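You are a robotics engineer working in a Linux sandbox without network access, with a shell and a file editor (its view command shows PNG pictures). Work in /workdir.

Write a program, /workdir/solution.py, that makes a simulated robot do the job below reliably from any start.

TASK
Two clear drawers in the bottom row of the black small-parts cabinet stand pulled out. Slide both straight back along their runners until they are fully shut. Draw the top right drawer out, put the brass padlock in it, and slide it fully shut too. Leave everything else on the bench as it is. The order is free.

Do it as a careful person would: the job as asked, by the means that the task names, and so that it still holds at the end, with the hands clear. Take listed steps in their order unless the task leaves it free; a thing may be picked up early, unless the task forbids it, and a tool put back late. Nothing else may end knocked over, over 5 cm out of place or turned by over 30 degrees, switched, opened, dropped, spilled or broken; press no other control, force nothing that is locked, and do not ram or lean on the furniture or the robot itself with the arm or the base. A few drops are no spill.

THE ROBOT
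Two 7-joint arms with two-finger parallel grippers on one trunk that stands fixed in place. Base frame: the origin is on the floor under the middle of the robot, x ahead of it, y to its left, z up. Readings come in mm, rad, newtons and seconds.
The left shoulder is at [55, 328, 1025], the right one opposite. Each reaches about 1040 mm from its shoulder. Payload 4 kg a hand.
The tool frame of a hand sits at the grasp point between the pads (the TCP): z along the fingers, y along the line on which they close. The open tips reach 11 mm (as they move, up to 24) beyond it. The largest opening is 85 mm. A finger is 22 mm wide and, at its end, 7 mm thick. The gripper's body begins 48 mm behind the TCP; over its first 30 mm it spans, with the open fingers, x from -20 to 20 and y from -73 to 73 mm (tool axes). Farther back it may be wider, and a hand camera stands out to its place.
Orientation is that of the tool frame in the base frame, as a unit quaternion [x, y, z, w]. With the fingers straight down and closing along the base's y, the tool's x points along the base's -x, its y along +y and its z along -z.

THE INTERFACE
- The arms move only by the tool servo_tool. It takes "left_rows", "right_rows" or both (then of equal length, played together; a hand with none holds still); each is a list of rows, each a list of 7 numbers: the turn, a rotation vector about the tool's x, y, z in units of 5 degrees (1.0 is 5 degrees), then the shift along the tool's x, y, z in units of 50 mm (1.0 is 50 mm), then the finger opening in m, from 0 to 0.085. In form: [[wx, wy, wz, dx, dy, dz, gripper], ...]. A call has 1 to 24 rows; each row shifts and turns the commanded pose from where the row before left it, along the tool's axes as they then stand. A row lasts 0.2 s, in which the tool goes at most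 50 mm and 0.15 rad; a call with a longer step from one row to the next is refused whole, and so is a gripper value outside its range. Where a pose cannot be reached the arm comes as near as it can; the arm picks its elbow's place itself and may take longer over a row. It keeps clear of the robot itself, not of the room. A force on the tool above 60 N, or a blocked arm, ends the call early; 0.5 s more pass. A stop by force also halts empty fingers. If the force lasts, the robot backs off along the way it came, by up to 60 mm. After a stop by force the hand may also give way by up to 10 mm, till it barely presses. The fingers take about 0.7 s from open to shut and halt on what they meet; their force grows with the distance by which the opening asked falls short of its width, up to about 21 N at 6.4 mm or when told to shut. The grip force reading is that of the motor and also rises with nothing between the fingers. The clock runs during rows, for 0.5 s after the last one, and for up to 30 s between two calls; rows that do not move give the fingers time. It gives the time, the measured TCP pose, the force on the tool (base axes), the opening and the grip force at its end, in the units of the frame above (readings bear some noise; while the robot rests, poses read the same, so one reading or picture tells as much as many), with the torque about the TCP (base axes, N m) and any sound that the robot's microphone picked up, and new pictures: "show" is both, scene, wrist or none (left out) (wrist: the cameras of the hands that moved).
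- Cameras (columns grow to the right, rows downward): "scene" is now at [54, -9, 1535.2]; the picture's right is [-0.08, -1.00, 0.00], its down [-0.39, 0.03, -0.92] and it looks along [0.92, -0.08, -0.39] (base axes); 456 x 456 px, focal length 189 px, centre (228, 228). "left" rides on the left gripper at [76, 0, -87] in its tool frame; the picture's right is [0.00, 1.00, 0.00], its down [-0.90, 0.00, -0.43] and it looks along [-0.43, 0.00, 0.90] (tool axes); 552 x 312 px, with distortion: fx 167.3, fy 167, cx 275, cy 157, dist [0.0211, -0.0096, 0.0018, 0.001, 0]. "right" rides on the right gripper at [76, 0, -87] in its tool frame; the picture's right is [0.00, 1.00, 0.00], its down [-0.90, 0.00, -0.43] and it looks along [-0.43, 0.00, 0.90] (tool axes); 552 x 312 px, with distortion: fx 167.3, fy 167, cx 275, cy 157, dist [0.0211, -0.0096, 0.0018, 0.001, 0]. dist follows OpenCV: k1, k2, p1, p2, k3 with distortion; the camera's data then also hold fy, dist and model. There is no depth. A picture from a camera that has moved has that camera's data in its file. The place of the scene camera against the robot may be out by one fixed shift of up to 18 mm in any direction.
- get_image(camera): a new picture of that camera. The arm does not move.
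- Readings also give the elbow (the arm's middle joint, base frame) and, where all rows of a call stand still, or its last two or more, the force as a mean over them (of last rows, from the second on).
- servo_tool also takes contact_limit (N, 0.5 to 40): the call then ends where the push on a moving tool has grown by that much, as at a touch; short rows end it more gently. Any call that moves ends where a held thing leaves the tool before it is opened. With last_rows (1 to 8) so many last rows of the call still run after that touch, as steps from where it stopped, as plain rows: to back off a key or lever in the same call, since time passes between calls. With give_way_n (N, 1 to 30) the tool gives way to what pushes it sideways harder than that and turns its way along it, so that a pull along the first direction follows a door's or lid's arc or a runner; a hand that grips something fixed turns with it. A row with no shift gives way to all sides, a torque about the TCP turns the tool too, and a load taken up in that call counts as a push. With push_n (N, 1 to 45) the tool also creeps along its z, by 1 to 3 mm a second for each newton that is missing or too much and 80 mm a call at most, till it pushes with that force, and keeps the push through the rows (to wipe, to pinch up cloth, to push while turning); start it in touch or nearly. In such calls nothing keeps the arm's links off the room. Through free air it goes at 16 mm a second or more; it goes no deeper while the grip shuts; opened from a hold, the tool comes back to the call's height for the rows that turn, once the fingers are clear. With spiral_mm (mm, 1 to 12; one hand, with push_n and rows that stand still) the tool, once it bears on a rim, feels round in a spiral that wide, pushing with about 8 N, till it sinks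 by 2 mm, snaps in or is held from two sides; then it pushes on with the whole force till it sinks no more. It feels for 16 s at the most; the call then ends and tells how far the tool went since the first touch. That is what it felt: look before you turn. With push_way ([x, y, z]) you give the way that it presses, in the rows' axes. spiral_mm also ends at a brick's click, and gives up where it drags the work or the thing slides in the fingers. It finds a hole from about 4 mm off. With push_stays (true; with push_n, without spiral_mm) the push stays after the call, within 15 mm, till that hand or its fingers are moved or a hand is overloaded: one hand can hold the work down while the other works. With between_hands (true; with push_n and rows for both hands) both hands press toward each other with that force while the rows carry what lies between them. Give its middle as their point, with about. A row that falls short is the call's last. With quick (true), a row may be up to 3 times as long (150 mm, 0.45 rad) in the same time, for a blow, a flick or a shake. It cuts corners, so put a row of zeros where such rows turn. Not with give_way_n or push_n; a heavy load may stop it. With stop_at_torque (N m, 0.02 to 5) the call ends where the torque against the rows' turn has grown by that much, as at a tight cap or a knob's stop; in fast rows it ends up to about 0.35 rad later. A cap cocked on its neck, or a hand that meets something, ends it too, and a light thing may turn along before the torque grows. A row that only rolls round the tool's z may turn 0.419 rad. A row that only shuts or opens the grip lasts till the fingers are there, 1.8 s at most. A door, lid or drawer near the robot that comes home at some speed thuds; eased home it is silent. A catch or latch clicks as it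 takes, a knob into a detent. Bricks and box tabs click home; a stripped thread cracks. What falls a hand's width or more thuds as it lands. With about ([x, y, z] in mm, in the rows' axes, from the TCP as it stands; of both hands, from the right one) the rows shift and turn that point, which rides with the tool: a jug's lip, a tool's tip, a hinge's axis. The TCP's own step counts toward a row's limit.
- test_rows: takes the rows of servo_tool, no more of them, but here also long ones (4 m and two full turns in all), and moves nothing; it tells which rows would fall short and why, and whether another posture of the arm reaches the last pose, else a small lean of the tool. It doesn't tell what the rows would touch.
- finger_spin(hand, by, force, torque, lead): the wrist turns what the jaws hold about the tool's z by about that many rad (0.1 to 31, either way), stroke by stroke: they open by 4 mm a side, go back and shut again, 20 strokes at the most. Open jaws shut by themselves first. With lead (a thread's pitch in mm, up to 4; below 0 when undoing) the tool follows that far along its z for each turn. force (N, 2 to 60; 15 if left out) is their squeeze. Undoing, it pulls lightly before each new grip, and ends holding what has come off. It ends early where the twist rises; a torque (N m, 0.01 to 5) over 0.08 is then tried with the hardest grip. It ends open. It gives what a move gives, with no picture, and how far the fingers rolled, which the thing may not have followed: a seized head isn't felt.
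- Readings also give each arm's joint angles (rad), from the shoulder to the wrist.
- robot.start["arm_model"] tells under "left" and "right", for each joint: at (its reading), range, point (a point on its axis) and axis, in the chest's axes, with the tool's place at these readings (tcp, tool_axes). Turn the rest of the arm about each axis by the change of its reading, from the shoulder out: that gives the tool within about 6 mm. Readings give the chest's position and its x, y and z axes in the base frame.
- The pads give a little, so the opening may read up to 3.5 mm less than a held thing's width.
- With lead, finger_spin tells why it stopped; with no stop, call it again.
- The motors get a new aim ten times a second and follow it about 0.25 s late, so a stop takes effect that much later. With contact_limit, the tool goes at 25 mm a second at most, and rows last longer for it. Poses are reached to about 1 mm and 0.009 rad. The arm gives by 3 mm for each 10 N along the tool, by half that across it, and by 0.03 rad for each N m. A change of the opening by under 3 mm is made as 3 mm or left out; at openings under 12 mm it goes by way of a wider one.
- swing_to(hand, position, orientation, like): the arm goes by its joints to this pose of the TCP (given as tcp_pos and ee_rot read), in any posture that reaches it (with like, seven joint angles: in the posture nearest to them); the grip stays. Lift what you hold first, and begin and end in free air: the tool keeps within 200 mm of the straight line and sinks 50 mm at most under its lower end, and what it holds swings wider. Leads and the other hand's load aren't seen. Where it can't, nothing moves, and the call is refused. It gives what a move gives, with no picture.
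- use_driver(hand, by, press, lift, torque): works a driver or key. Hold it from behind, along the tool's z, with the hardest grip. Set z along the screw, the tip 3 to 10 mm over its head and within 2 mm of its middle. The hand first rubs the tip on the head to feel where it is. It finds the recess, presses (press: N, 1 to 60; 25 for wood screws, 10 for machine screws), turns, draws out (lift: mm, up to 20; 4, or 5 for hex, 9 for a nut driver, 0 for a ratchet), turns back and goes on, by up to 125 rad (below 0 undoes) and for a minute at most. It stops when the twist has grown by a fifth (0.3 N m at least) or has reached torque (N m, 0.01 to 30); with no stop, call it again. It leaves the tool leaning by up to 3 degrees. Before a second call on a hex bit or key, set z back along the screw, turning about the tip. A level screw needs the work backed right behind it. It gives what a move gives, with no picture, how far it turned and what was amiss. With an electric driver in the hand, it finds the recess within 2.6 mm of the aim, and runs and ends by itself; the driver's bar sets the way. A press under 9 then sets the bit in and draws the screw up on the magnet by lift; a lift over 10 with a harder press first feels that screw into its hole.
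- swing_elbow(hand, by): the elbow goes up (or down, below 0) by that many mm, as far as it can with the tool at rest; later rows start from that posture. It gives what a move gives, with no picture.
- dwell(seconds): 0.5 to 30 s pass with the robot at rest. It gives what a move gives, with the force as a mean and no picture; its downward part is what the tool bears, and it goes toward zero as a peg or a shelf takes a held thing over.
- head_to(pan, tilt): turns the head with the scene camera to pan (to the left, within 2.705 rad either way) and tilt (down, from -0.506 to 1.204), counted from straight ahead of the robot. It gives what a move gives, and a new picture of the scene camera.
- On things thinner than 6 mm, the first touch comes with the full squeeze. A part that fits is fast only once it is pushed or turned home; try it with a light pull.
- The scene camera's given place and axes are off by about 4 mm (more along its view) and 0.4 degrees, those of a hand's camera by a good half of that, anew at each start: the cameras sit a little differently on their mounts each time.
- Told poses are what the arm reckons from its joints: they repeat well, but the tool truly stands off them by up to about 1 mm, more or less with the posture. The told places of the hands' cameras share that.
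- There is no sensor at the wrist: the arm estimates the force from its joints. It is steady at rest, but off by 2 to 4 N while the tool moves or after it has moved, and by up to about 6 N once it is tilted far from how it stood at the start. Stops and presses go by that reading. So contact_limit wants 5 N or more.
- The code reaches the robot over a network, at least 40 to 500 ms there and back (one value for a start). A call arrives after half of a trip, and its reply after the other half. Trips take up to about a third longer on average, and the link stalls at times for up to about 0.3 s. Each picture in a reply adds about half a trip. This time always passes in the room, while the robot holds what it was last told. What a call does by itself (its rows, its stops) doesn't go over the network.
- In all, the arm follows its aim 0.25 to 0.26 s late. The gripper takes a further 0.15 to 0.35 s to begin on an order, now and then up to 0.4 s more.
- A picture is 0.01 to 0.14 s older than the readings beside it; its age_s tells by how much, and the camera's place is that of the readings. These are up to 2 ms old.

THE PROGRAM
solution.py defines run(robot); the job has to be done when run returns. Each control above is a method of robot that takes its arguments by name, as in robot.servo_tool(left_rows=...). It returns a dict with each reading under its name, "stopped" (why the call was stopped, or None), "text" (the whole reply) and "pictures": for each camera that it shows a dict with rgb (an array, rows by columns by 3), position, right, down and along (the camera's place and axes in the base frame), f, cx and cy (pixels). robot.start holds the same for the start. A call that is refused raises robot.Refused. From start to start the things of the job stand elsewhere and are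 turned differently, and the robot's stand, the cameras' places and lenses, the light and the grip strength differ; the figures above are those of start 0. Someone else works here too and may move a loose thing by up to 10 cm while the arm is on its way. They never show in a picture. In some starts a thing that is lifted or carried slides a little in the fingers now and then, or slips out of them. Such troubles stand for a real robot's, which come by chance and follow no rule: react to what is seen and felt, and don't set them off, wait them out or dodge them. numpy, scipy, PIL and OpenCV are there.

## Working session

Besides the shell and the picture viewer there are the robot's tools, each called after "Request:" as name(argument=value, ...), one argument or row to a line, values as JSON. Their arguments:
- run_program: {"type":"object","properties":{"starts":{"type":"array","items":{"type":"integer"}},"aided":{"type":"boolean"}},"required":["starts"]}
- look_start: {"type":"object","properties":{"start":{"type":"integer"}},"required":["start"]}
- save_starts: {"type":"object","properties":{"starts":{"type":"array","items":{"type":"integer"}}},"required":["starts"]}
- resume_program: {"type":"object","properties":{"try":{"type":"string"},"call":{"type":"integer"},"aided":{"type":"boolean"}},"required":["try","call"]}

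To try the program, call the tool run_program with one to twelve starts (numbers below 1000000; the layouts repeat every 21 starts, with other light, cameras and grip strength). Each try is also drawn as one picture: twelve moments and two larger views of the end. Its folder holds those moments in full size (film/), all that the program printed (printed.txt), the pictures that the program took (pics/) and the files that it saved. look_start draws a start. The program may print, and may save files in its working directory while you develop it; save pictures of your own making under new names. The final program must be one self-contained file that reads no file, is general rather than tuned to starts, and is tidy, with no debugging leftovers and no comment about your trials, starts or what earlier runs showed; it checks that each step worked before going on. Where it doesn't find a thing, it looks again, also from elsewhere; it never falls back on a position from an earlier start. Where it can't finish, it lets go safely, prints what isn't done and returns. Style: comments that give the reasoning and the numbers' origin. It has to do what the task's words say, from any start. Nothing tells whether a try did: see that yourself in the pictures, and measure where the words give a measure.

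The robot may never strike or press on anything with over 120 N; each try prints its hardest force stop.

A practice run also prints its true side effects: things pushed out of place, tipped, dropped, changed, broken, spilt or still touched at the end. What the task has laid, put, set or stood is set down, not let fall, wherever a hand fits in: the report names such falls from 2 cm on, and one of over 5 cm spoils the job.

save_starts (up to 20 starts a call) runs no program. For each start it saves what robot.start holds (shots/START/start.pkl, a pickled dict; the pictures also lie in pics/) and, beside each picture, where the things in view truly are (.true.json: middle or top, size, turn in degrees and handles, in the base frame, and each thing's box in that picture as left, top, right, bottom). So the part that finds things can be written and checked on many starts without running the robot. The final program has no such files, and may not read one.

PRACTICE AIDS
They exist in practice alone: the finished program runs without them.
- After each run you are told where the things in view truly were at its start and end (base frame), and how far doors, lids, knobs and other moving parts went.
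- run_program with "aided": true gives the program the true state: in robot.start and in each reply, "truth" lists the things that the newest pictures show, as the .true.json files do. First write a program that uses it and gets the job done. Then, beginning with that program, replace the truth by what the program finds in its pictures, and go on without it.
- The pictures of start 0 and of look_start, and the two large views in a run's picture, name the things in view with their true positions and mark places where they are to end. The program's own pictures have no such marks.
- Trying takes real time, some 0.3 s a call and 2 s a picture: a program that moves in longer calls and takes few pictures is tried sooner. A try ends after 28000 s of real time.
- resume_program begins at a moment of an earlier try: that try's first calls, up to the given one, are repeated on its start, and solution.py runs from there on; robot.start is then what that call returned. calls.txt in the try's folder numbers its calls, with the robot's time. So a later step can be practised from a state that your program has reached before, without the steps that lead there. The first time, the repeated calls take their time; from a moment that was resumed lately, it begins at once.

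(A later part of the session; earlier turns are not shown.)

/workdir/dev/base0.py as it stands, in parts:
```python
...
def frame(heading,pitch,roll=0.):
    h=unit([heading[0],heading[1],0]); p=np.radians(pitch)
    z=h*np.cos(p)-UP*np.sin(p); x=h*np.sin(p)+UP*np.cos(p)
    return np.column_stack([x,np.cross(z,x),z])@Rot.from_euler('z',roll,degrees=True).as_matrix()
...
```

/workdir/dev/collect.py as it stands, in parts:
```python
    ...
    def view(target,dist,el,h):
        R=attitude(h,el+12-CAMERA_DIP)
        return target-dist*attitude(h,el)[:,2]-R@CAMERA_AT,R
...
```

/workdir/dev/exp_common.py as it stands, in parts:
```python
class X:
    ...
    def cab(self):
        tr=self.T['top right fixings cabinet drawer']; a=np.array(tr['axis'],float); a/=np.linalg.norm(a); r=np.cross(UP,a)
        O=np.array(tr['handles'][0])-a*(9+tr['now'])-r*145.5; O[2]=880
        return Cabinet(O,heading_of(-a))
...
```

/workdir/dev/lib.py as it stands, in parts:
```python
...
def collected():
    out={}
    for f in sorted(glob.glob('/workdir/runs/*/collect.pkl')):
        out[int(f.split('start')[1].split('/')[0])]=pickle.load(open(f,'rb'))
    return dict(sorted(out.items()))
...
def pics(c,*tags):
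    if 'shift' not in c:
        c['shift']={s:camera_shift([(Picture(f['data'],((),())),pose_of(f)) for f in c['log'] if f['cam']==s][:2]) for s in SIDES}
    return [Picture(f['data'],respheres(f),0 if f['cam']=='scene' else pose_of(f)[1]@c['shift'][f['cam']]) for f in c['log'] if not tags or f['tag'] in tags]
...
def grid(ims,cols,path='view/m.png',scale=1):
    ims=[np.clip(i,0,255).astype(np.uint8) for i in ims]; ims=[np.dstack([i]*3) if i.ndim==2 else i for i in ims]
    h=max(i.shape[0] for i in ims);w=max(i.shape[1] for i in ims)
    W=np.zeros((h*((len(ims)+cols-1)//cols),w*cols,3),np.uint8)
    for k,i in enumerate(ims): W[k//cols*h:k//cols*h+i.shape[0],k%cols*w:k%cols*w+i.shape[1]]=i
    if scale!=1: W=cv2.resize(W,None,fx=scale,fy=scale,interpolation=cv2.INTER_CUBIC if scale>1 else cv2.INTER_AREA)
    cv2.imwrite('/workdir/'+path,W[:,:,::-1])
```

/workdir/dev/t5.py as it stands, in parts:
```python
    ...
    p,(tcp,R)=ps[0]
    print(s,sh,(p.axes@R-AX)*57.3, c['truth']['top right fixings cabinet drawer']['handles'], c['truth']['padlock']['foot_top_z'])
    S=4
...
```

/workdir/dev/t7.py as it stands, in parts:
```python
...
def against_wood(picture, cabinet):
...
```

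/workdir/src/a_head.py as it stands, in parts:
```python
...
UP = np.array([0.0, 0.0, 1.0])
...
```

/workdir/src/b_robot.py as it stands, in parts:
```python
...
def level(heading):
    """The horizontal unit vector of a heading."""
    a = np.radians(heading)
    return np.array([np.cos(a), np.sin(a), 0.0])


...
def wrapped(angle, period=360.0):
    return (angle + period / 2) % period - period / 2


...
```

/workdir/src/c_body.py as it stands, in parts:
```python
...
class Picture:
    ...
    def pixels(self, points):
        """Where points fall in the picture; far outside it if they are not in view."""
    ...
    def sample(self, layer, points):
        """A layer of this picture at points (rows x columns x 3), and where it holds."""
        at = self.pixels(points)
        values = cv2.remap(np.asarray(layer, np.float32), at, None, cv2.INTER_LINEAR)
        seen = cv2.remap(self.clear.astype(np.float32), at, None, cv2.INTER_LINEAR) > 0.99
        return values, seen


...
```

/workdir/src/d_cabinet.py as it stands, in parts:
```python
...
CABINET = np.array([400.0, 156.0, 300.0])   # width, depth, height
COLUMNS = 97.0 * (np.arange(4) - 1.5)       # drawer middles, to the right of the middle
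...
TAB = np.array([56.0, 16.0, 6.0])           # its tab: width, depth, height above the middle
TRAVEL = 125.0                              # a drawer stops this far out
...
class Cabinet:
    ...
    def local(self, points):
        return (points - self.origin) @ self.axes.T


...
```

```bash
cd /workdir; cat > dev/t9.py <<'E'
exec(open('dev/t7.py').read().split("if __name__")[0])
C=collected()
ims=[]
for s in (0,3,4,13,15,18):
    c=C[s];T=cab(c); t=c['truth']['padlock']; d=level(t['yaw']+90); e=level(t['yaw'])
    x,y=np.meshgrid(np.arange(-45,45,.33),np.arange(50,-50,-.33))
    P=pics(c)
    for p in (P[0],P[-3],P[-2],P[-1]):
        W=np.array([*t['centre'][:2],895])+x[...,None]*e+y[...,None]*d
        im=p.sample(p.rgb,W)[0]
        q=lambda a,b:(int((a+45)/.33),int((50-b)/.33))
        cv2.rectangle(im,q(-20,-31),q(20,7),(255,0,0),1); cv2.rectangle(im,q(-14,7),q(14,31),(0,0,255),1)
        ims.append(im)
grid([ims[i*4+j] for j in range(4) for i in range(6)],6)
E
python dev/t9.py
```

```text
(no output)
```

View /workdir/view/m.png

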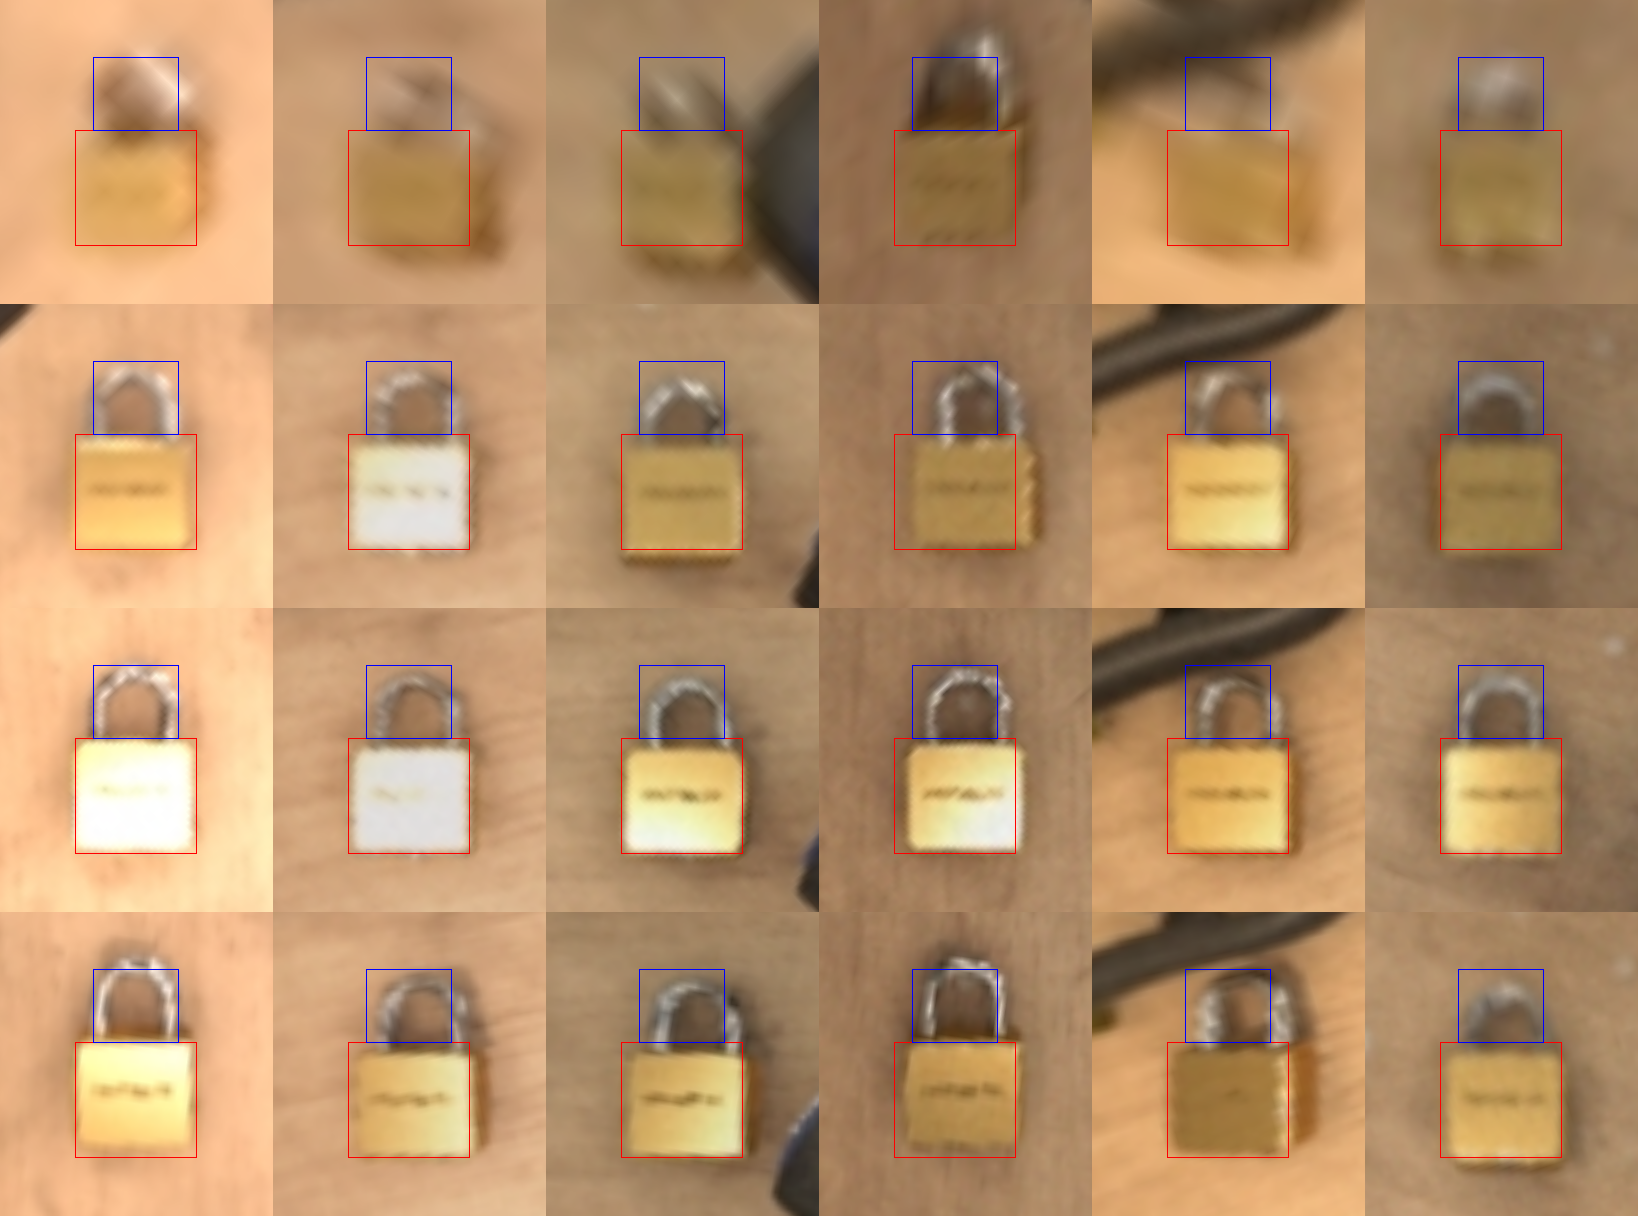

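```bash
cd /workdir; cat > dev/t9.py <<'E'
exec(open('dev/t7.py').read().split("if __name__")[0])
C=collected()
for s,c in C.items():
    T=cab(c); t=c['truth']['padlock']; d=level(t['yaw']+90); e=level(t['yaw'])
    x,y=np.meshgrid(np.arange(-12,13,3.),np.arange(-24,-3,3.))
    P=pics(c); out=[]
    a=np.radians(np.arange(0,181,20.))[None]
    for p in P[-3:]:
        off,wood=against_wood(p,T)
        W=np.array([*t['centre'][:2],895])+x[...,None]*e+y[...,None]*d
        v,seen=p.sample(off,W)
        W=np.array([*t['centre'][:2],888])+11*np.cos(a)[...,None]*e+(17+11*np.sin(a))[...,None]*d
        v2,_=p.sample(off,W)
        out.append(f"{np.median(v[seen],0)}{np.median(v2[0],0)}" if seen.any() else '-')
    print(s,' | '.join(out))
E
python dev/t9.py
```

```text
0 [ 2.5  3.  -0.2][-2.6 -0.4 -0.2] | [-4.8 -0.8  0.9][-2.7 -0.8 -0.2] | [0.1 4.  0.5][-2.8 -0.2 -0.1]
2 [-1.1  3.8  1. ][-2.7 -0.4 -0.2] | [-2.9  2.8  1.5][-2.8 -0.6 -0.4] | [ 2.3  3.  -0.6][-2.8 -0.5 -0.7]
3 [-4.5 -0.   1.2][-2.1 -0.3 -0.2] | [-5.1 -0.4  1.3][-2.2 -0.2 -0.5] | [1.1 3.  0.3][-2.1 -0.2 -0.8]
4 [2.5 3.1 0.1][-2.6 -0.6  0.2] | [-1.   3.1  1.8][-3.1 -0.4  0. ] | [1.8 3.1 1. ][-2.7 -0.6 -0.2]
5 [ 1.8  3.  -0.4][-2.6 -0.4 -0.1] | [2.4 3.2 1. ][-2.9 -0.5 -0.2] | [2.7 3.2 0.1][-3.3 -0.4  0. ]
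7 [ 2.1  3.  -0.6][-2.7 -0.4 -0.3] | [-5.2  0.4  1.4][-2.9 -0.4 -0.3] | [-0.4  2.9  0.5][-2.6 -0.6 -0.6]
10 [2.6 3.1 0.2][-2.9 -0.6 -0.1] | [-6.5 -0.2  1.6][-3.  -0.7 -0.2] | [0.7 3.4 0.6][-3.1 -0.5 -0.2]
12 [-4.8 -0.5  1.6][-2.6 -0.3 -0. ] | [-2.8  1.9  1.6][-2.8 -0.4 -0.2] | [2.4 3.  0.2][-2.7 -0.4 -0.4]
13 [ 2.3  3.1 -0. ][-2.  -0.3 -0.5] | [-1.4  2.9  2. ][-2.  -0.3 -0.2] | [2.7 3.1 0.1][-2.9 -0.2 -0.3]
15 [0.3 3.1 0.7][-2.9 -0.7 -0.2] | [1.8 3.2 0.5][-3.3 -0.6  0. ] | [ 2.7  2.9 -1.6][-2.5 -0.4 -1.3]
18 [2.4 3.2 0.3][-2.9 -0.5  0.1] | [2.5 3.1 1.2][-3.2 -0.5  0.3] | [2.8 3.1 0.5][-2.7 -0.5 -0.4]
19 [2.7 3.2 0.3][-2.6 -0.5  0. ] | [-2.4  2.2  1.6][-2.6 -0.3  0. ] | [ 2.6  3.1 -0.7][-2.5 -0.4 -0.4]
```

```bash
cd /workdir; cat > src/e_bench.py <<'E'


# ------------------------------------------------------------------ the bench


def compare_with_wood(picture, cabinet):
    """Give a picture the layers `wood` (bare bench), `brass` and `steel` (0 to 1).

    Light and colour cast differ from camera to camera, so each pixel is held against
    the wood around it, as log ratios: warmth (red over blue), yellowness (green over
    the other two) and brightness. Their units are what the wood's grain stays within.
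    """
    logs = np.log(cv2.GaussianBlur(picture.rgb, (0, 0), 0.7) + 8)
    colour = logs @ np.array([[1, 0, -1], [-0.5, 1, -0.5], [1 / 3] * 3], np.float32).T
    dip = np.minimum(picture.rays[..., 2:], -0.01)
    lands = cabinet.local(picture.place + picture.rays * (cabinet.origin[2] - picture.place[2]) / dip)
    sample = colour[picture.clear & (np.abs(lands[..., :2] - (-350, 150)) < (650, 300)).all(2)]
    if len(sample) < 1000:
        picture.wood = np.zeros_like(picture.clear)
        picture.brass = picture.steel = np.zeros_like(picture.shade)
        return
    usual = np.median(sample[sample[:, 0] > np.percentile(sample[:, 0], 80) - 0.15], 0)   # wood is the warm part
    likely = picture.clear & (np.abs(colour - usual) < (0.25, 0.08, 0.7)).all(2)
    wood = likely & (np.abs(colour - usual) < (0.12, 0.04, 0.4)).all(2)
    for _ in range(4):      # the wood grows out over shadows and sheen, but not over edges
        weight = cv2.GaussianBlur(wood.astype(np.float32), (0, 0), 9)[..., None]
        around = (cv2.GaussianBlur(colour * wood[..., None], (0, 0), 9) + 0.01 * usual) / (weight + 0.01)
        off = (colour - around) / (0.09, 0.04, 0.25)
        wood = likely & (np.linalg.norm(off, axis=2) < 1)
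    _, blobs, facts, _ = cv2.connectedComponentsWithStats((~wood).astype(np.uint8))
    things = (~wood & (facts[blobs, cv2.CC_STAT_AREA] >= 40)).astype(np.uint8)      # less is a speck of paint
    picture.wood = cv2.morphologyEx(things, cv2.MORPH_CLOSE, np.ones((5, 5), np.uint8)) == 0
    # In these units brass is 3 yellower than the wood and yellow plastic over 5. Where
    # brass mirrors a lamp it is white instead. Steel is 2.7 colder and not yellow.
    warmth, yellowness, brightness = off.transpose(2, 0, 1)
    picture.yellow = np.clip(np.minimum(yellowness - 0.75, 6.0 - yellowness) / 1.5, 0, 1)
    glare = np.clip(-1.0 - warmth, 0, 1) * np.clip(2 * brightness - 0.6, 0, 1)
    picture.brass = np.maximum(picture.yellow, glare)
    picture.steel = np.clip(-warmth / 2.5, 0, 1) * (1 - picture.yellow)


class Bench:
    """What stands on the bench, as a grid of cells in the cabinet's frame.

    There is no depth, but a cell that a camera sees bare wood through is empty. What
    no picture has cleared counts as filled, so the map errs on the safe side.
    """

    CELL = 5.0
    LOW = np.array([-1000.0, -155.0, 0.0])     # from the wall to beyond the front edge,
    SHAPE = (280, 150, 42)                     # and up past bottles and cans

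    def __init__(self, cabinet):
        self.cabinet = cabinet
        self.filled = np.ones(self.SHAPE, bool)
        self.seen_bare = np.zeros(self.SHAPE[:2])
        self.seen = np.zeros(self.SHAPE[:2])
        self.floor = self.LOW + self.CELL * np.dstack([*np.indices(self.SHAPE[:2]), np.zeros(self.SHAPE[:2])])
        self.ground = cabinet.origin + self.floor @ cabinet.axes

    def add(self, picture, carve=True):
        compare_with_wood(picture, self.cabinet)
        wood, seen = picture.sample(picture.wood, self.ground)
        self.seen += seen
        self.seen_bare += seen & (wood > 0.5)
        if carve:
            cells = np.argwhere(self.filled)
            at = picture.pixels(self.cabinet.origin + (self.LOW + self.CELL * cells) @ self.cabinet.axes)
            columns, rows = np.round(at).astype(int).T
            inside = (rows >= 0) & (rows < picture.wood.shape[0]) & (columns >= 0) & (columns < picture.wood.shape[1])
            self.filled[tuple(cells[inside][picture.wood[rows[inside], columns[inside]]].T)] = False

    def outline(self):
        """The bench top: the convex outline of the largest stretch that is mostly seen bare."""
        labels, _ = ndimage.label(self.seen_bare >= np.maximum(2, 0.6 * self.seen))
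        stretch = np.argwhere(labels == 1 + np.argmax(np.bincount(labels.ravel(), minlength=2)[1:]))
        top = np.zeros(self.SHAPE[:2], np.uint8)
        if len(stretch):
            cv2.fillConvexPoly(top, cv2.convexHull(stretch[:, ::-1].astype(np.int32)), 1)
        return top > 0

    def pulled_out(self, column):
        """How far from the face the bench stays hidden before a bottom drawer."""
        lane = np.abs(self.floor[:, 0, 0] - COLUMNS[column]) < 25
        outs = self.floor[0, :, 1]
        bare = (outs > 10) & (self.filled[lane, :, 1].mean(0) < 0.5)
        return min(outs[bare].min(initial=np.inf), TRAVEL)

    def things(self, leave_out):
        """The filled cells that belong to something standing on the bench.

        The cabinet and its drawers are known better than this, and so is what
        `leave_out` (a mask of the ground) covers. Filled air with no foot under it is
        merely unseen, but for an overhang of a handle's size.
        """
        right, out, _ = self.floor.transpose(2, 0, 1)
        known = leave_out | ((np.abs(right) < CABINET[0] / 2 + 10) & (out < TRAVEL + TAB[1]))
        filled = self.filled & (ndimage.binary_erosion(self.outline(), iterations=2) & ~known)[..., None]
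        filled[:, :, 0] = False
        standing = np.logical_and.accumulate(filled[:, :, 1:], axis=2)
        filled[:, :, 1:] &= ndimage.maximum_filter(standing, (11, 11, 1))
        return filled

    def cell_of(self, points):
        return np.round((self.cabinet.local(points) - self.LOW) / self.CELL).astype(int)
E
cat > src/f_lock.py <<'E'


# ---------------------------------------------------------------- the padlock

LOCK = np.array([36.0, 40.0, 15.0])     # its body: length, width, thickness
SHACKLE = np.array([26.0, 28.0])        # how far the shackle stands out of it, and how wide


class Padlock:
    """A padlock that lies flat: its body's middle on the bench, and its shackle's heading."""

    def __init__(self, place, heading):
        self.place, self.heading = np.asarray(place, float), heading
        self.axes = np.array([level(heading), level(heading + 90), UP])

    def world(self, points):
        return self.place + np.asarray(points, float) @ self.axes

    def corners(self):
        """The body's corners and the end of the shackle."""
        body = np.array(list(itertools.product((-0.5, 0.5), (-0.5, 0.5), (0, 1)))) * LOCK
        return self.world([*body, (LOCK[0] / 2 + SHACKLE[0], 0, LOCK[2] / 2)])

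    def covers(self, ground, margin):
        along, across, _ = np.moveaxis((ground - self.place) @ self.axes.T, -1, 0)
        return ((np.abs(along - SHACKLE[0] / 2) < (LOCK[0] + SHACKLE[0]) / 2 + margin)
                & (np.abs(across) < LOCK[1] / 2 + margin))

    def likeness(self, picture):
        """How well a picture bears this padlock out (0 to 1), and how much of it is in view.

        Wanted: brass all over the top, brass that ends at the body's outline, and steel
        along the shackle with none beside it.
        """
        eye = (picture.place - self.place) @ self.axes.T
        spread = np.linspace(-0.36, 0.36, 9)[:, None]
        top = np.hstack([spread, spread * (-1) ** np.arange(9)[:, None], np.ones((9, 1))]) * LOCK
        inner, outer = [], []
        for normal in np.array([(1, 0, 0), (-1, 0, 0), (0, 1, 0), (0, -1, 0)]):
            # On a side that faces the camera the outline is the lower edge.
            height = 0.0 if eye @ normal > LOCK @ np.abs(normal) / 2 else LOCK[2]
            edge = (normal / 2 + spread * np.cross(UP, normal)) * LOCK + UP * height
            inner.append(edge - 2.5 * normal)
            outer.append(edge + 2.5 * normal)
        bend = np.radians(np.linspace(-110, 110, 9))
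        bows = [np.column_stack([LOCK[0] / 2 + SHACKLE[0] - SHACKLE[1] / 2 + radius * np.cos(bend),
                                 radius * np.sin(bend), np.full(9, LOCK[2] / 2)]) for radius in (11, 3, 19)]
        brass, seen = picture.sample(picture.brass, self.world([top, *inner, *outer]))
        steel, also_seen = picture.sample(picture.steel, self.world(bows))
        shape = (brass[1:5] - brass[5:]).mean() * brass[0].mean()
        shackle = (steel[0] - steel[1:].mean(0)).mean()
        return 0.7 * shape + 0.3 * shackle, np.vstack([seen, also_seen]).mean()


def fit_padlock(place, pictures):
    """The padlock that best explains the brass near a place, and its likeness."""
    def misfit(guess):
        lock = Padlock([*guess[:2], place[2]], guess[2] * 2)      # half degrees weigh about like mm
        likeness, seen = np.array([lock.likeness(picture) for picture in pictures]).T
        return -(likeness * seen).sum() / max(seen.sum(), 1.0)

    starts = sorted(([*place[:2], heading / 2] for heading in range(0, 360, 15)), key=misfit)
    best = min((optimize.minimize(misfit, start, method="Nelder-Mead", options={
        "initial_simplex": start + 4 * np.eye(4, 3, -1), "xatol": 0.2, "fatol": 1e-3})
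        for start in starts[:6]), key=lambda result: result.fun)
    return Padlock([*best.x[:2], place[2]], wrapped(best.x[2] * 2)), -best.fun


def find_padlocks(bench, pictures):
    """Padlocks that these pictures may show on the bench, the likeliest first."""
    total, count = 0.0, 0.0
    for picture in pictures:
        brass, seen = picture.sample(picture.brass, bench.ground + UP * LOCK[2] * 0.7)
        total, count = total + brass * seen, count + seen
    brass = (total / np.maximum(count, 1)).astype(np.float32)
    # A patch of the body's size with little brass around it.
    patch = 1.5 * cv2.blur(brass, (5, 5)) - 1.5 * cv2.blur(brass, (15, 15))
    patch[~bench.outline()] = 0
    peaks = np.argwhere((patch == ndimage.maximum_filter(patch, 9)) & (patch > 0.35))
    found = []
    for cell in sorted(map(tuple, peaks), key=lambda cell: -patch[cell])[:4]:
        place = bench.ground[cell]
        showing = [picture for picture in pictures if picture.sample(picture.brass, place[None, None])[1].all()]
        if showing:
            found.append(fit_padlock(place, showing))
    return sorted(found, key=lambda pair: -pair[1])
E
cat >> dev/lib.py <<'E'

def true_lock(c):
    t=c['truth']['padlock']; d=level(t['yaw']+90); p=np.array(t['centre'],float)-13*d; p[2]=880
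    return Padlock(p,wrapped(t['yaw']+90))
E
cat > dev/t10.py <<'E'
exec(open('dev/lib.py').read())
C=collected()
for s,c in C.items():
    T=cab(c); L=true_lock(c); t=time.time()
    P=pics(c); t1=time.time(); B=Bench(T)
    for p in P: B.add(p,p.shade.shape[0]<400)
    t2=time.time()
    print(s,[B.pulled_out(k) for k in range(4)],'t',round(t1-t,1),round(t2-t1,1))
    for name,ps in (('home',P[:2]),('top',P[4:7]),('n1',P[7:8]),('n2',P[8:9]),('n12',P[7:9])):
        t=time.time(); F=find_padlocks(B,ps)
        print('   ',name,' '.join(f"{(k.place-L.place)[:2]} {wrapped(k.heading-L.heading):.0f} {v:.2f};" for k,v in F[:3]),round(time.time()-t,1))
E
python dev/t10.py
```

```text
0 [np.float64(95.0), np.float64(95.0), np.float64(15.0), np.float64(15.0)] t 4.8 7.6
    home [-286.6 -371.4] 125 0.29; [ 3.8 -3.7] 7 0.19; [275.4  55.9] 106 0.15; 4.3
    top [ 1.2 -2.4] -0 0.75; [ 1.  -2.3] -0 0.75; [-260.4 -250.5] -68 0.22; 3.4
    n1 [ 0.3 -2.2] -0 0.85; [-309.3 -448.9] -166 0.17; [-381.4 -443.3] 29 0.16; 2.4
    n2 [-0.4 -1.9] 1 0.87; [-0.3 -1.9] -179 0.58; [ 413.6 -208.1] 74 0.10; 2.9
    n12 [-0.1 -2. ] 0 0.85; [-389.8 -470.4] 124 0.32; [-309.3 -448.9] -166 0.17; 3.7
2 [np.float64(105.0), np.float64(100.0), np.float64(15.0), np.float64(15.0)] t 3.7 7.5
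    home [-1.4  4.2] 21 0.25; [79.7 23.4] 167 0.21; [-525.6 -298.1] -96 0.17; 3.7
    top [-0.   1.2] -1 0.80; [-463.9 -343.4] 151 0.21; [-409.2 -252.8] -144 0.16; 2.5
    n1 [0.1 1. ] 1 0.92; [0.1 1. ] 1 0.92; [0.1 1. ] 1 0.92; 2.8
    n2 [2.1 0.7] -1 0.75; [2.1 0.7] -0 0.75; [-147.6 -163.3] -41 0.14; 1.4
    n12 [1.  0.7] 0 0.80; [0.9 0.7] 1 0.80; [ 306.8 -201. ] -65 0.12; 3.5
3 [np.float64(20.0), np.float64(15.0), np.float64(15.0), np.float64(15.0)] t 3.9 5.7
    home [143.3  12.8] -121 0.16; [185.7 -47.8] 33 0.16; [ 74.7 -79.6] 3 0.13; 6.2
    top [-1.3  0. ] 2 0.65; [-602.3 -429.1] -90 0.23; [-527.9 -347.2] 32 0.17; 2.0
    n1 [-0.  -0.1] -1 0.72; [-0.2 -0.2] -0 0.72; [-200.3 -379. ] -23 0.10; 1.2
    n2 [-0.6  0.2] -1 0.83; [ 72.2 -88.5] 127 0.12; [141.   17.6] -72 0.11; 1.5
    n12 [-0.5 -0.1] -1 0.77; [-163.4 -375. ] 49 0.17; [-163.2 -374.8] 50 0.17; 2.4
4 [np.float64(100.0), np.float64(100.0), np.float64(15.0), np.float64(15.0)] t 3.2 7.2
    home [-229.5  -25.8] -41 0.22; [  8.3 126.1] -131 0.15; [124.3 166.1] 10 0.13; 4.1
    top [-0.3  0.5] -0 0.68; [-508.2 -219.4] 17 0.20; [-541.1 -244.3] 47 0.20; 2.6
    n1 [0.3 0.3] -2 0.92; [0.2 0.3] -2 0.92; [-309.8 -418.6] 27 0.20; 1.2
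    n2 [-0.6  0.7] 1 0.90; [ 368.6 -106.6] 167 0.21; [ 280.1 -118.2] 0 0.16; 1.8
    n12 [0.  0.4] -1 0.90; [ 368.6 -106.6] 167 0.21; [-309.8 -418.6] 27 0.20; 2.7
5 [np.float64(100.0), np.float64(100.0), np.float64(15.0), np.float64(15.0)] t 3.2 7.8
    home [ 1.6 -3.9] 2 0.34; [100.5 253.3] -175 0.14; [ 41.3 149. ] -94 0.14; 4.3
    top [0.  2.7] 3 0.63; [ -89.5 -506.1] -152 0.24; [ 290.3 -435.8] 157 0.13; 1.7
    n1 [-0.9  2.2] -0 0.97; [ -53.7 -404.6] -96 0.29; [ 47.7 154. ] -69 0.13; 2.5
    n2 [-0.7  2. ] 2 0.83; [-0.8  2.1] 2 0.83; [-0.7  2.1] 2 0.83; 2.5
    n12 [-0.8  2.1] 1 0.90; [ -39.6 -402.3] -176 0.12; [  65.4 -204. ] -25 0.07; 4.4
7 [np.float64(95.0), np.float64(95.0), np.float64(15.0), np.float64(15.0)] t 2.7 7.3
    home [  66.  -534.4] -180 0.37; [1.6 2.2] 0 0.32; [80.5 76.7] 36 0.16; 2.9
    top [-0.7  0.4] 0 0.67; [ -24.9 -689.6] 93 0.16; [ -36. -581.] 95 0.15; 5.8
    n1 [-1.1 -0.6] -0 0.90; [-1.  -0.7] -1 0.90; [   8.  -538.8] -89 0.32; 2.6
    n2 [-0.3 -0. ] 1 0.84; [-0.3 -0.1] 1 0.84; [75.5 71.7] 169 0.13; 2.2
    n12 [-0.6 -0.3] -0 0.85; [-0.5 -0.3] -1 0.85; [   8.  -538.8] -89 0.32; 3.5
10 [np.float64(100.0), np.float64(100.0), np.float64(15.0), np.float64(15.0)] t 3.2 6.5
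    home [-449.1 -402.5] 21 0.17; [154.   21.7] 42 0.16; [2.3 2.9] 3 0.15; 3.9
    top [0.5 1.2] -1 0.81; [-450.2 -390.8] -57 0.23; [-261.6 -267.3] -121 0.21; 2.3
    n1 [-0.3 -0.1] 1 0.85; [ -92.3 -118.4] 101 0.19; [ -99.4 -237.5] -142 0.13; 2.2
    n2 [-0.7  0.2] -1 0.83; [ 426.4 -220.9] -152 0.11; [ -16.7 -148.3] 140 0.09; 2.6
    n12 [-0.9  0.1] 1 0.84; [-103.6 -121.8] 114 0.14; [ -99.4 -237.5] -142 0.13; 3.8
12 [np.float64(95.0), np.float64(100.0), np.float64(15.0), np.float64(15.0)] t 3.1 8.1
    home [ -62.5 -616.1] -83 0.36; [377.7 126.2] 106 0.24; [56.9 19.7] -88 0.17; 3.2
    top [ 0.  -1.5] 1 0.67; [375.9 -23.5] -12 0.32; [376.1  -1.5] 63 0.22; 3.8
    n1 [-0.4 -1.4] 1 0.95; [47.1  4.3] -135 0.13; [ 26.4 145.2] 68 0.09; 1.4
    n2 [ 0.3 -1.4] 1 0.83; [113.9 125.2] 30 0.14; [ 27.9 106.1] 103 0.13; 1.9
    n12 [-0.1 -1.4] 1 0.89; [113.9 125.2] 30 0.14; [53.8 12.9] -85 0.14; 3.8
13 [np.float64(100.0), np.float64(100.0), np.float64(15.0), np.float64(15.0)] t 3.5 6.9
    home [-0.5  0.4] -2 0.47; [-223.5 -428.6] 12 0.31; [-189.  -540.7] -34 0.29; 2.2
    top [-3.8 -1.9] 2 0.66; [-192.2 -548.5] -160 0.27; [-288.1 -582.6] 137 0.20; 3.2
    n1 [-2.4 -0.2] -1 0.91; [-142.4   34.9] -160 0.13; [ 206.1 -193.9] 60 0.11; 2.0
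    n2 [-2.3 -2.1] 1 0.82; [250.4 190.8] -101 0.29; [190.3  64.2] -98 0.16; 1.9
    n12 [-2.4 -1.1] -0 0.84; [250.4 190.8] -101 0.29; [190.3  64.2] -98 0.16; 3.1
15 [np.float64(100.0), np.float64(100.0), np.float64(15.0), np.float64(15.0)] t 1.8 6.4
    home [-412.1 -284.7] 134 0.22; [122.1 -48.7] 30 0.16; [-1.5  0.4] 23 0.14; 2.9
    top [ 1.  -0.1] -0 0.74; [-412.1 -295.3] -149 0.22; [-562.8 -362.3] 64 0.18; 2.3
    n1 [0.5 0.5] -1 0.88; [137.8 -58.2] -104 0.13; [   6.1 -100.7] 138 0.13; 1.5
    n2 [0.6 0.5] -1 0.61; [  4.9 -81.7] 68 0.15; [137.  -46.7] -86 0.11; 1.2
    n12 [0.4 0.5] -1 0.74; [135.6 -57.9] -100 0.13; [-223.8 -376.3] 145 0.08; 3.1
18 [np.float64(100.0), np.float64(95.0), np.float64(15.0), np.float64(15.0)] t 3.7 8.2
    home [3.9 2.3] -12 0.23; [-204.  -668.8] 175 0.21; [-214. -564.] -32 0.14; 4.2
    top [0.2 0.7] 1 0.53; [-210.6 -702.4] -25 0.36; [-210.9 -599.4] -13 0.21; 4.0
    n1 [-0.2  0.4] -1 0.95; [-182.  -325.1] 31 0.14; [-120.8   46.8] 89 0.10; 1.7
    n2 [ 0.  -0.7] -1 0.82; [-0.1 -0.7] -1 0.82; [-120.8   59.1] 75 0.11; 2.6
    n12 [-0.1 -0.1] -0 0.87; [-0.1 -0.1] -0 0.87; [-182.  -325.1] 31 0.14; 3.4
19 [np.float64(105.0), np.float64(100.0), np.float64(15.0), np.float64(15.0)] t 3.3 7.0
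    home [-0.5 -0.5] 12 0.17; [37.8 61.6] 105 0.17; [107.5 154.2] -54 0.15; 4.1
    top [-1.5  1.5] -0 0.66; [-366.9 -234.8] -82 0.25; [-508.  -307.8] -166 0.18; 2.6
    n1 [-0.7  0.5] -2 0.90; [-0.6  0.6] -2 0.90; [-301.9 -442.8] 129 0.25; 3.3
    n2 [-2.4  0.4] -1 0.72; [-2.5  0.3] -1 0.72; [-2.5  0.2] -1 0.72; 2.7
    n12 [-1.1  0.6] -1 0.79; [-1.1  0.7] -2 0.79; [-301.9 -442.8] 129 0.25; 3.9
```

```bash
cd /workdir; ls src; cat > dev/t11.py <<'E'
exec(open('dev/lib.py').read())
C=collected()
ims=[]
for s in map(int,sys.argv[1:]):
    c=C[s];T=cab(c)
    for p in pics(c):
        compare_with_wood(p,T)
        im=p.rgb.copy(); im[p.wood]=im[p.wood]*.3+[0,120,0]
        ims+=[im[-312:] if im.shape[0]<400 else im[120:432]]
grid(ims,3)
E
python dev/t11.py 3
```

```text
a_head.py
b_robot.py
c_body.py
d_cabinet.py
e_bench.py
f_lock.py
```

View /workdir/view/m.png

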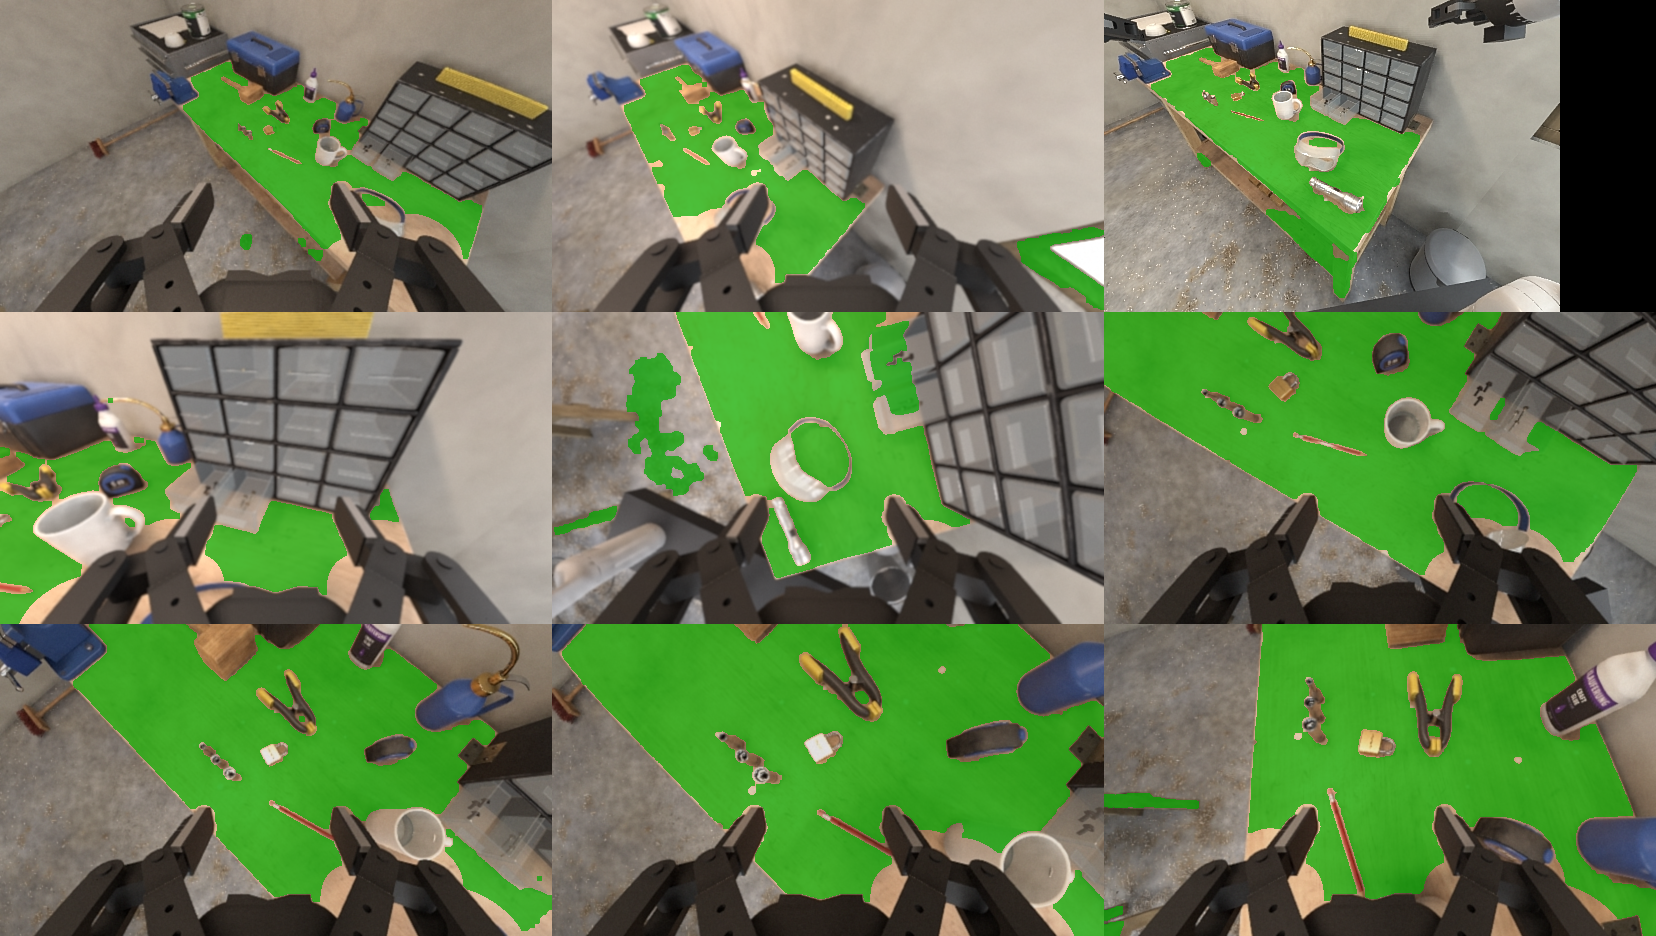

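```bash
cd /workdir; python - <<'E'
s=open('src/e_bench.py').read()
s=s.replace('''    wood = likely & (np.abs(colour - usual) < (0.12, 0.04, 0.4)).all(2)
    for _ in range(4): ''','''    wood = likely & (np.abs(colour - usual - (0.03, 0, 0)) < (0.08, 0.04, 0.4)).all(2)
    for _ in range(4): ''')
s=s.replace('''        picture.brass = picture.steel = np.zeros_like''','''        picture.yellow = picture.brass = picture.steel = np.zeros_like''')
a=s.index('        lane = np.abs'); b=s.index('    def things')
s=s[:a]+'''        lane = np.abs(self.floor[:, 0, 0] - COLUMNS[column]) < 25
        outs = self.floor[0, :, 1]
        bare = (outs > 10) & (self.seen_bare[lane].sum(0) > 0.4 * self.seen[lane].sum(0))
        return min(outs[bare].min(initial=np.inf), TRAVEL)

'''+s[b:]
a=s.index('        filled[:, :, 0] = False'); b=s.index('    def cell_of')
s=s[:a]+'''        # The foot of a glossy thing mirrors the wood, so half of a column may be missing.
        standing = filled & (np.cumsum(filled, 2) > 0.45 * np.arange(1, self.SHAPE[2] + 1))
        standing = np.logical_or.accumulate(standing[:, :, ::-1], 2)[:, :, ::-1]
        things = standing | filled & ndimage.maximum_filter(standing, (9, 9, 1))
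        things[:, :, 0] = False
        return things

'''+s[b:]
open('src/e_bench.py','w').write(s)
E
cat > dev/t8.py <<'E'
exec(open('dev/lib.py').read())
C=collected()
ims=[]
for s in map(int,sys.argv[1:]):
    c=C[s];T=cab(c); B=Bench(T)
    for p in pics(c): B.add(p,p.shade.shape[0]<400)
    print(s,[int(B.pulled_out(k)) for k in range(4)])
    H=(B.things(true_lock(c).covers(B.ground,12))*(np.arange(42)*5+2.5)).max(2); on=B.outline()
    im=cv2.applyColorMap(np.clip(H*1.6,0,255).astype(np.uint8),cv2.COLORMAP_TURBO)[:,:,::-1].copy(); im[~on]=90
    im=cv2.resize(im.transpose(1,0,2),None,fx=3,fy=3,interpolation=cv2.INTER_NEAREST)
    for t in c['truth'].values():
        if 'foot_top_z' in t and 'spare' not in t['name'] and t['foot_top_z'][0]<890:
            P=np.array([t['centre']+level(t['yaw'])*i*t['size'][0]/2+level(t['yaw']+90)*j*t['size'][1]/2 for i,j in ((1,1),(1,-1),(-1,-1),(-1,1))])
            L=T.local(P); q=((L[:,:2]-[-1000,-155])/5+.5)*3
            cv2.polylines(im,[q.astype(np.int32)],True,(255,255,255),1)
            m=cv2.fillConvexPoly(np.zeros(im.shape[:2],np.uint8),q.astype(np.int32),1)[1::3,1::3].T>0
            if m.any(): cv2.putText(im,f"{t['foot_top_z'][1]-880:.0f}/{H[m].max():.0f}",tuple(q.min(0).astype(int).tolist()),0,.45,(255,255,255),1)
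    cv2.putText(im,str(s),(5,420),0,1,(255,255,255),2)
    ims.append(im)
grid(ims,2)
E
python dev/t8.py 0 3 4 13 15 18 2 10
```

```text
0 [95, 95, 15, 15]
3 [95, 95, 15, 15]
4 [100, 100, 15, 15]
13 [100, 105, 15, 15]
15 [100, 100, 15, 15]
18 [100, 100, 15, 15]
2 [100, 100, 15, 15]
10 [95, 95, 15, 15]
```

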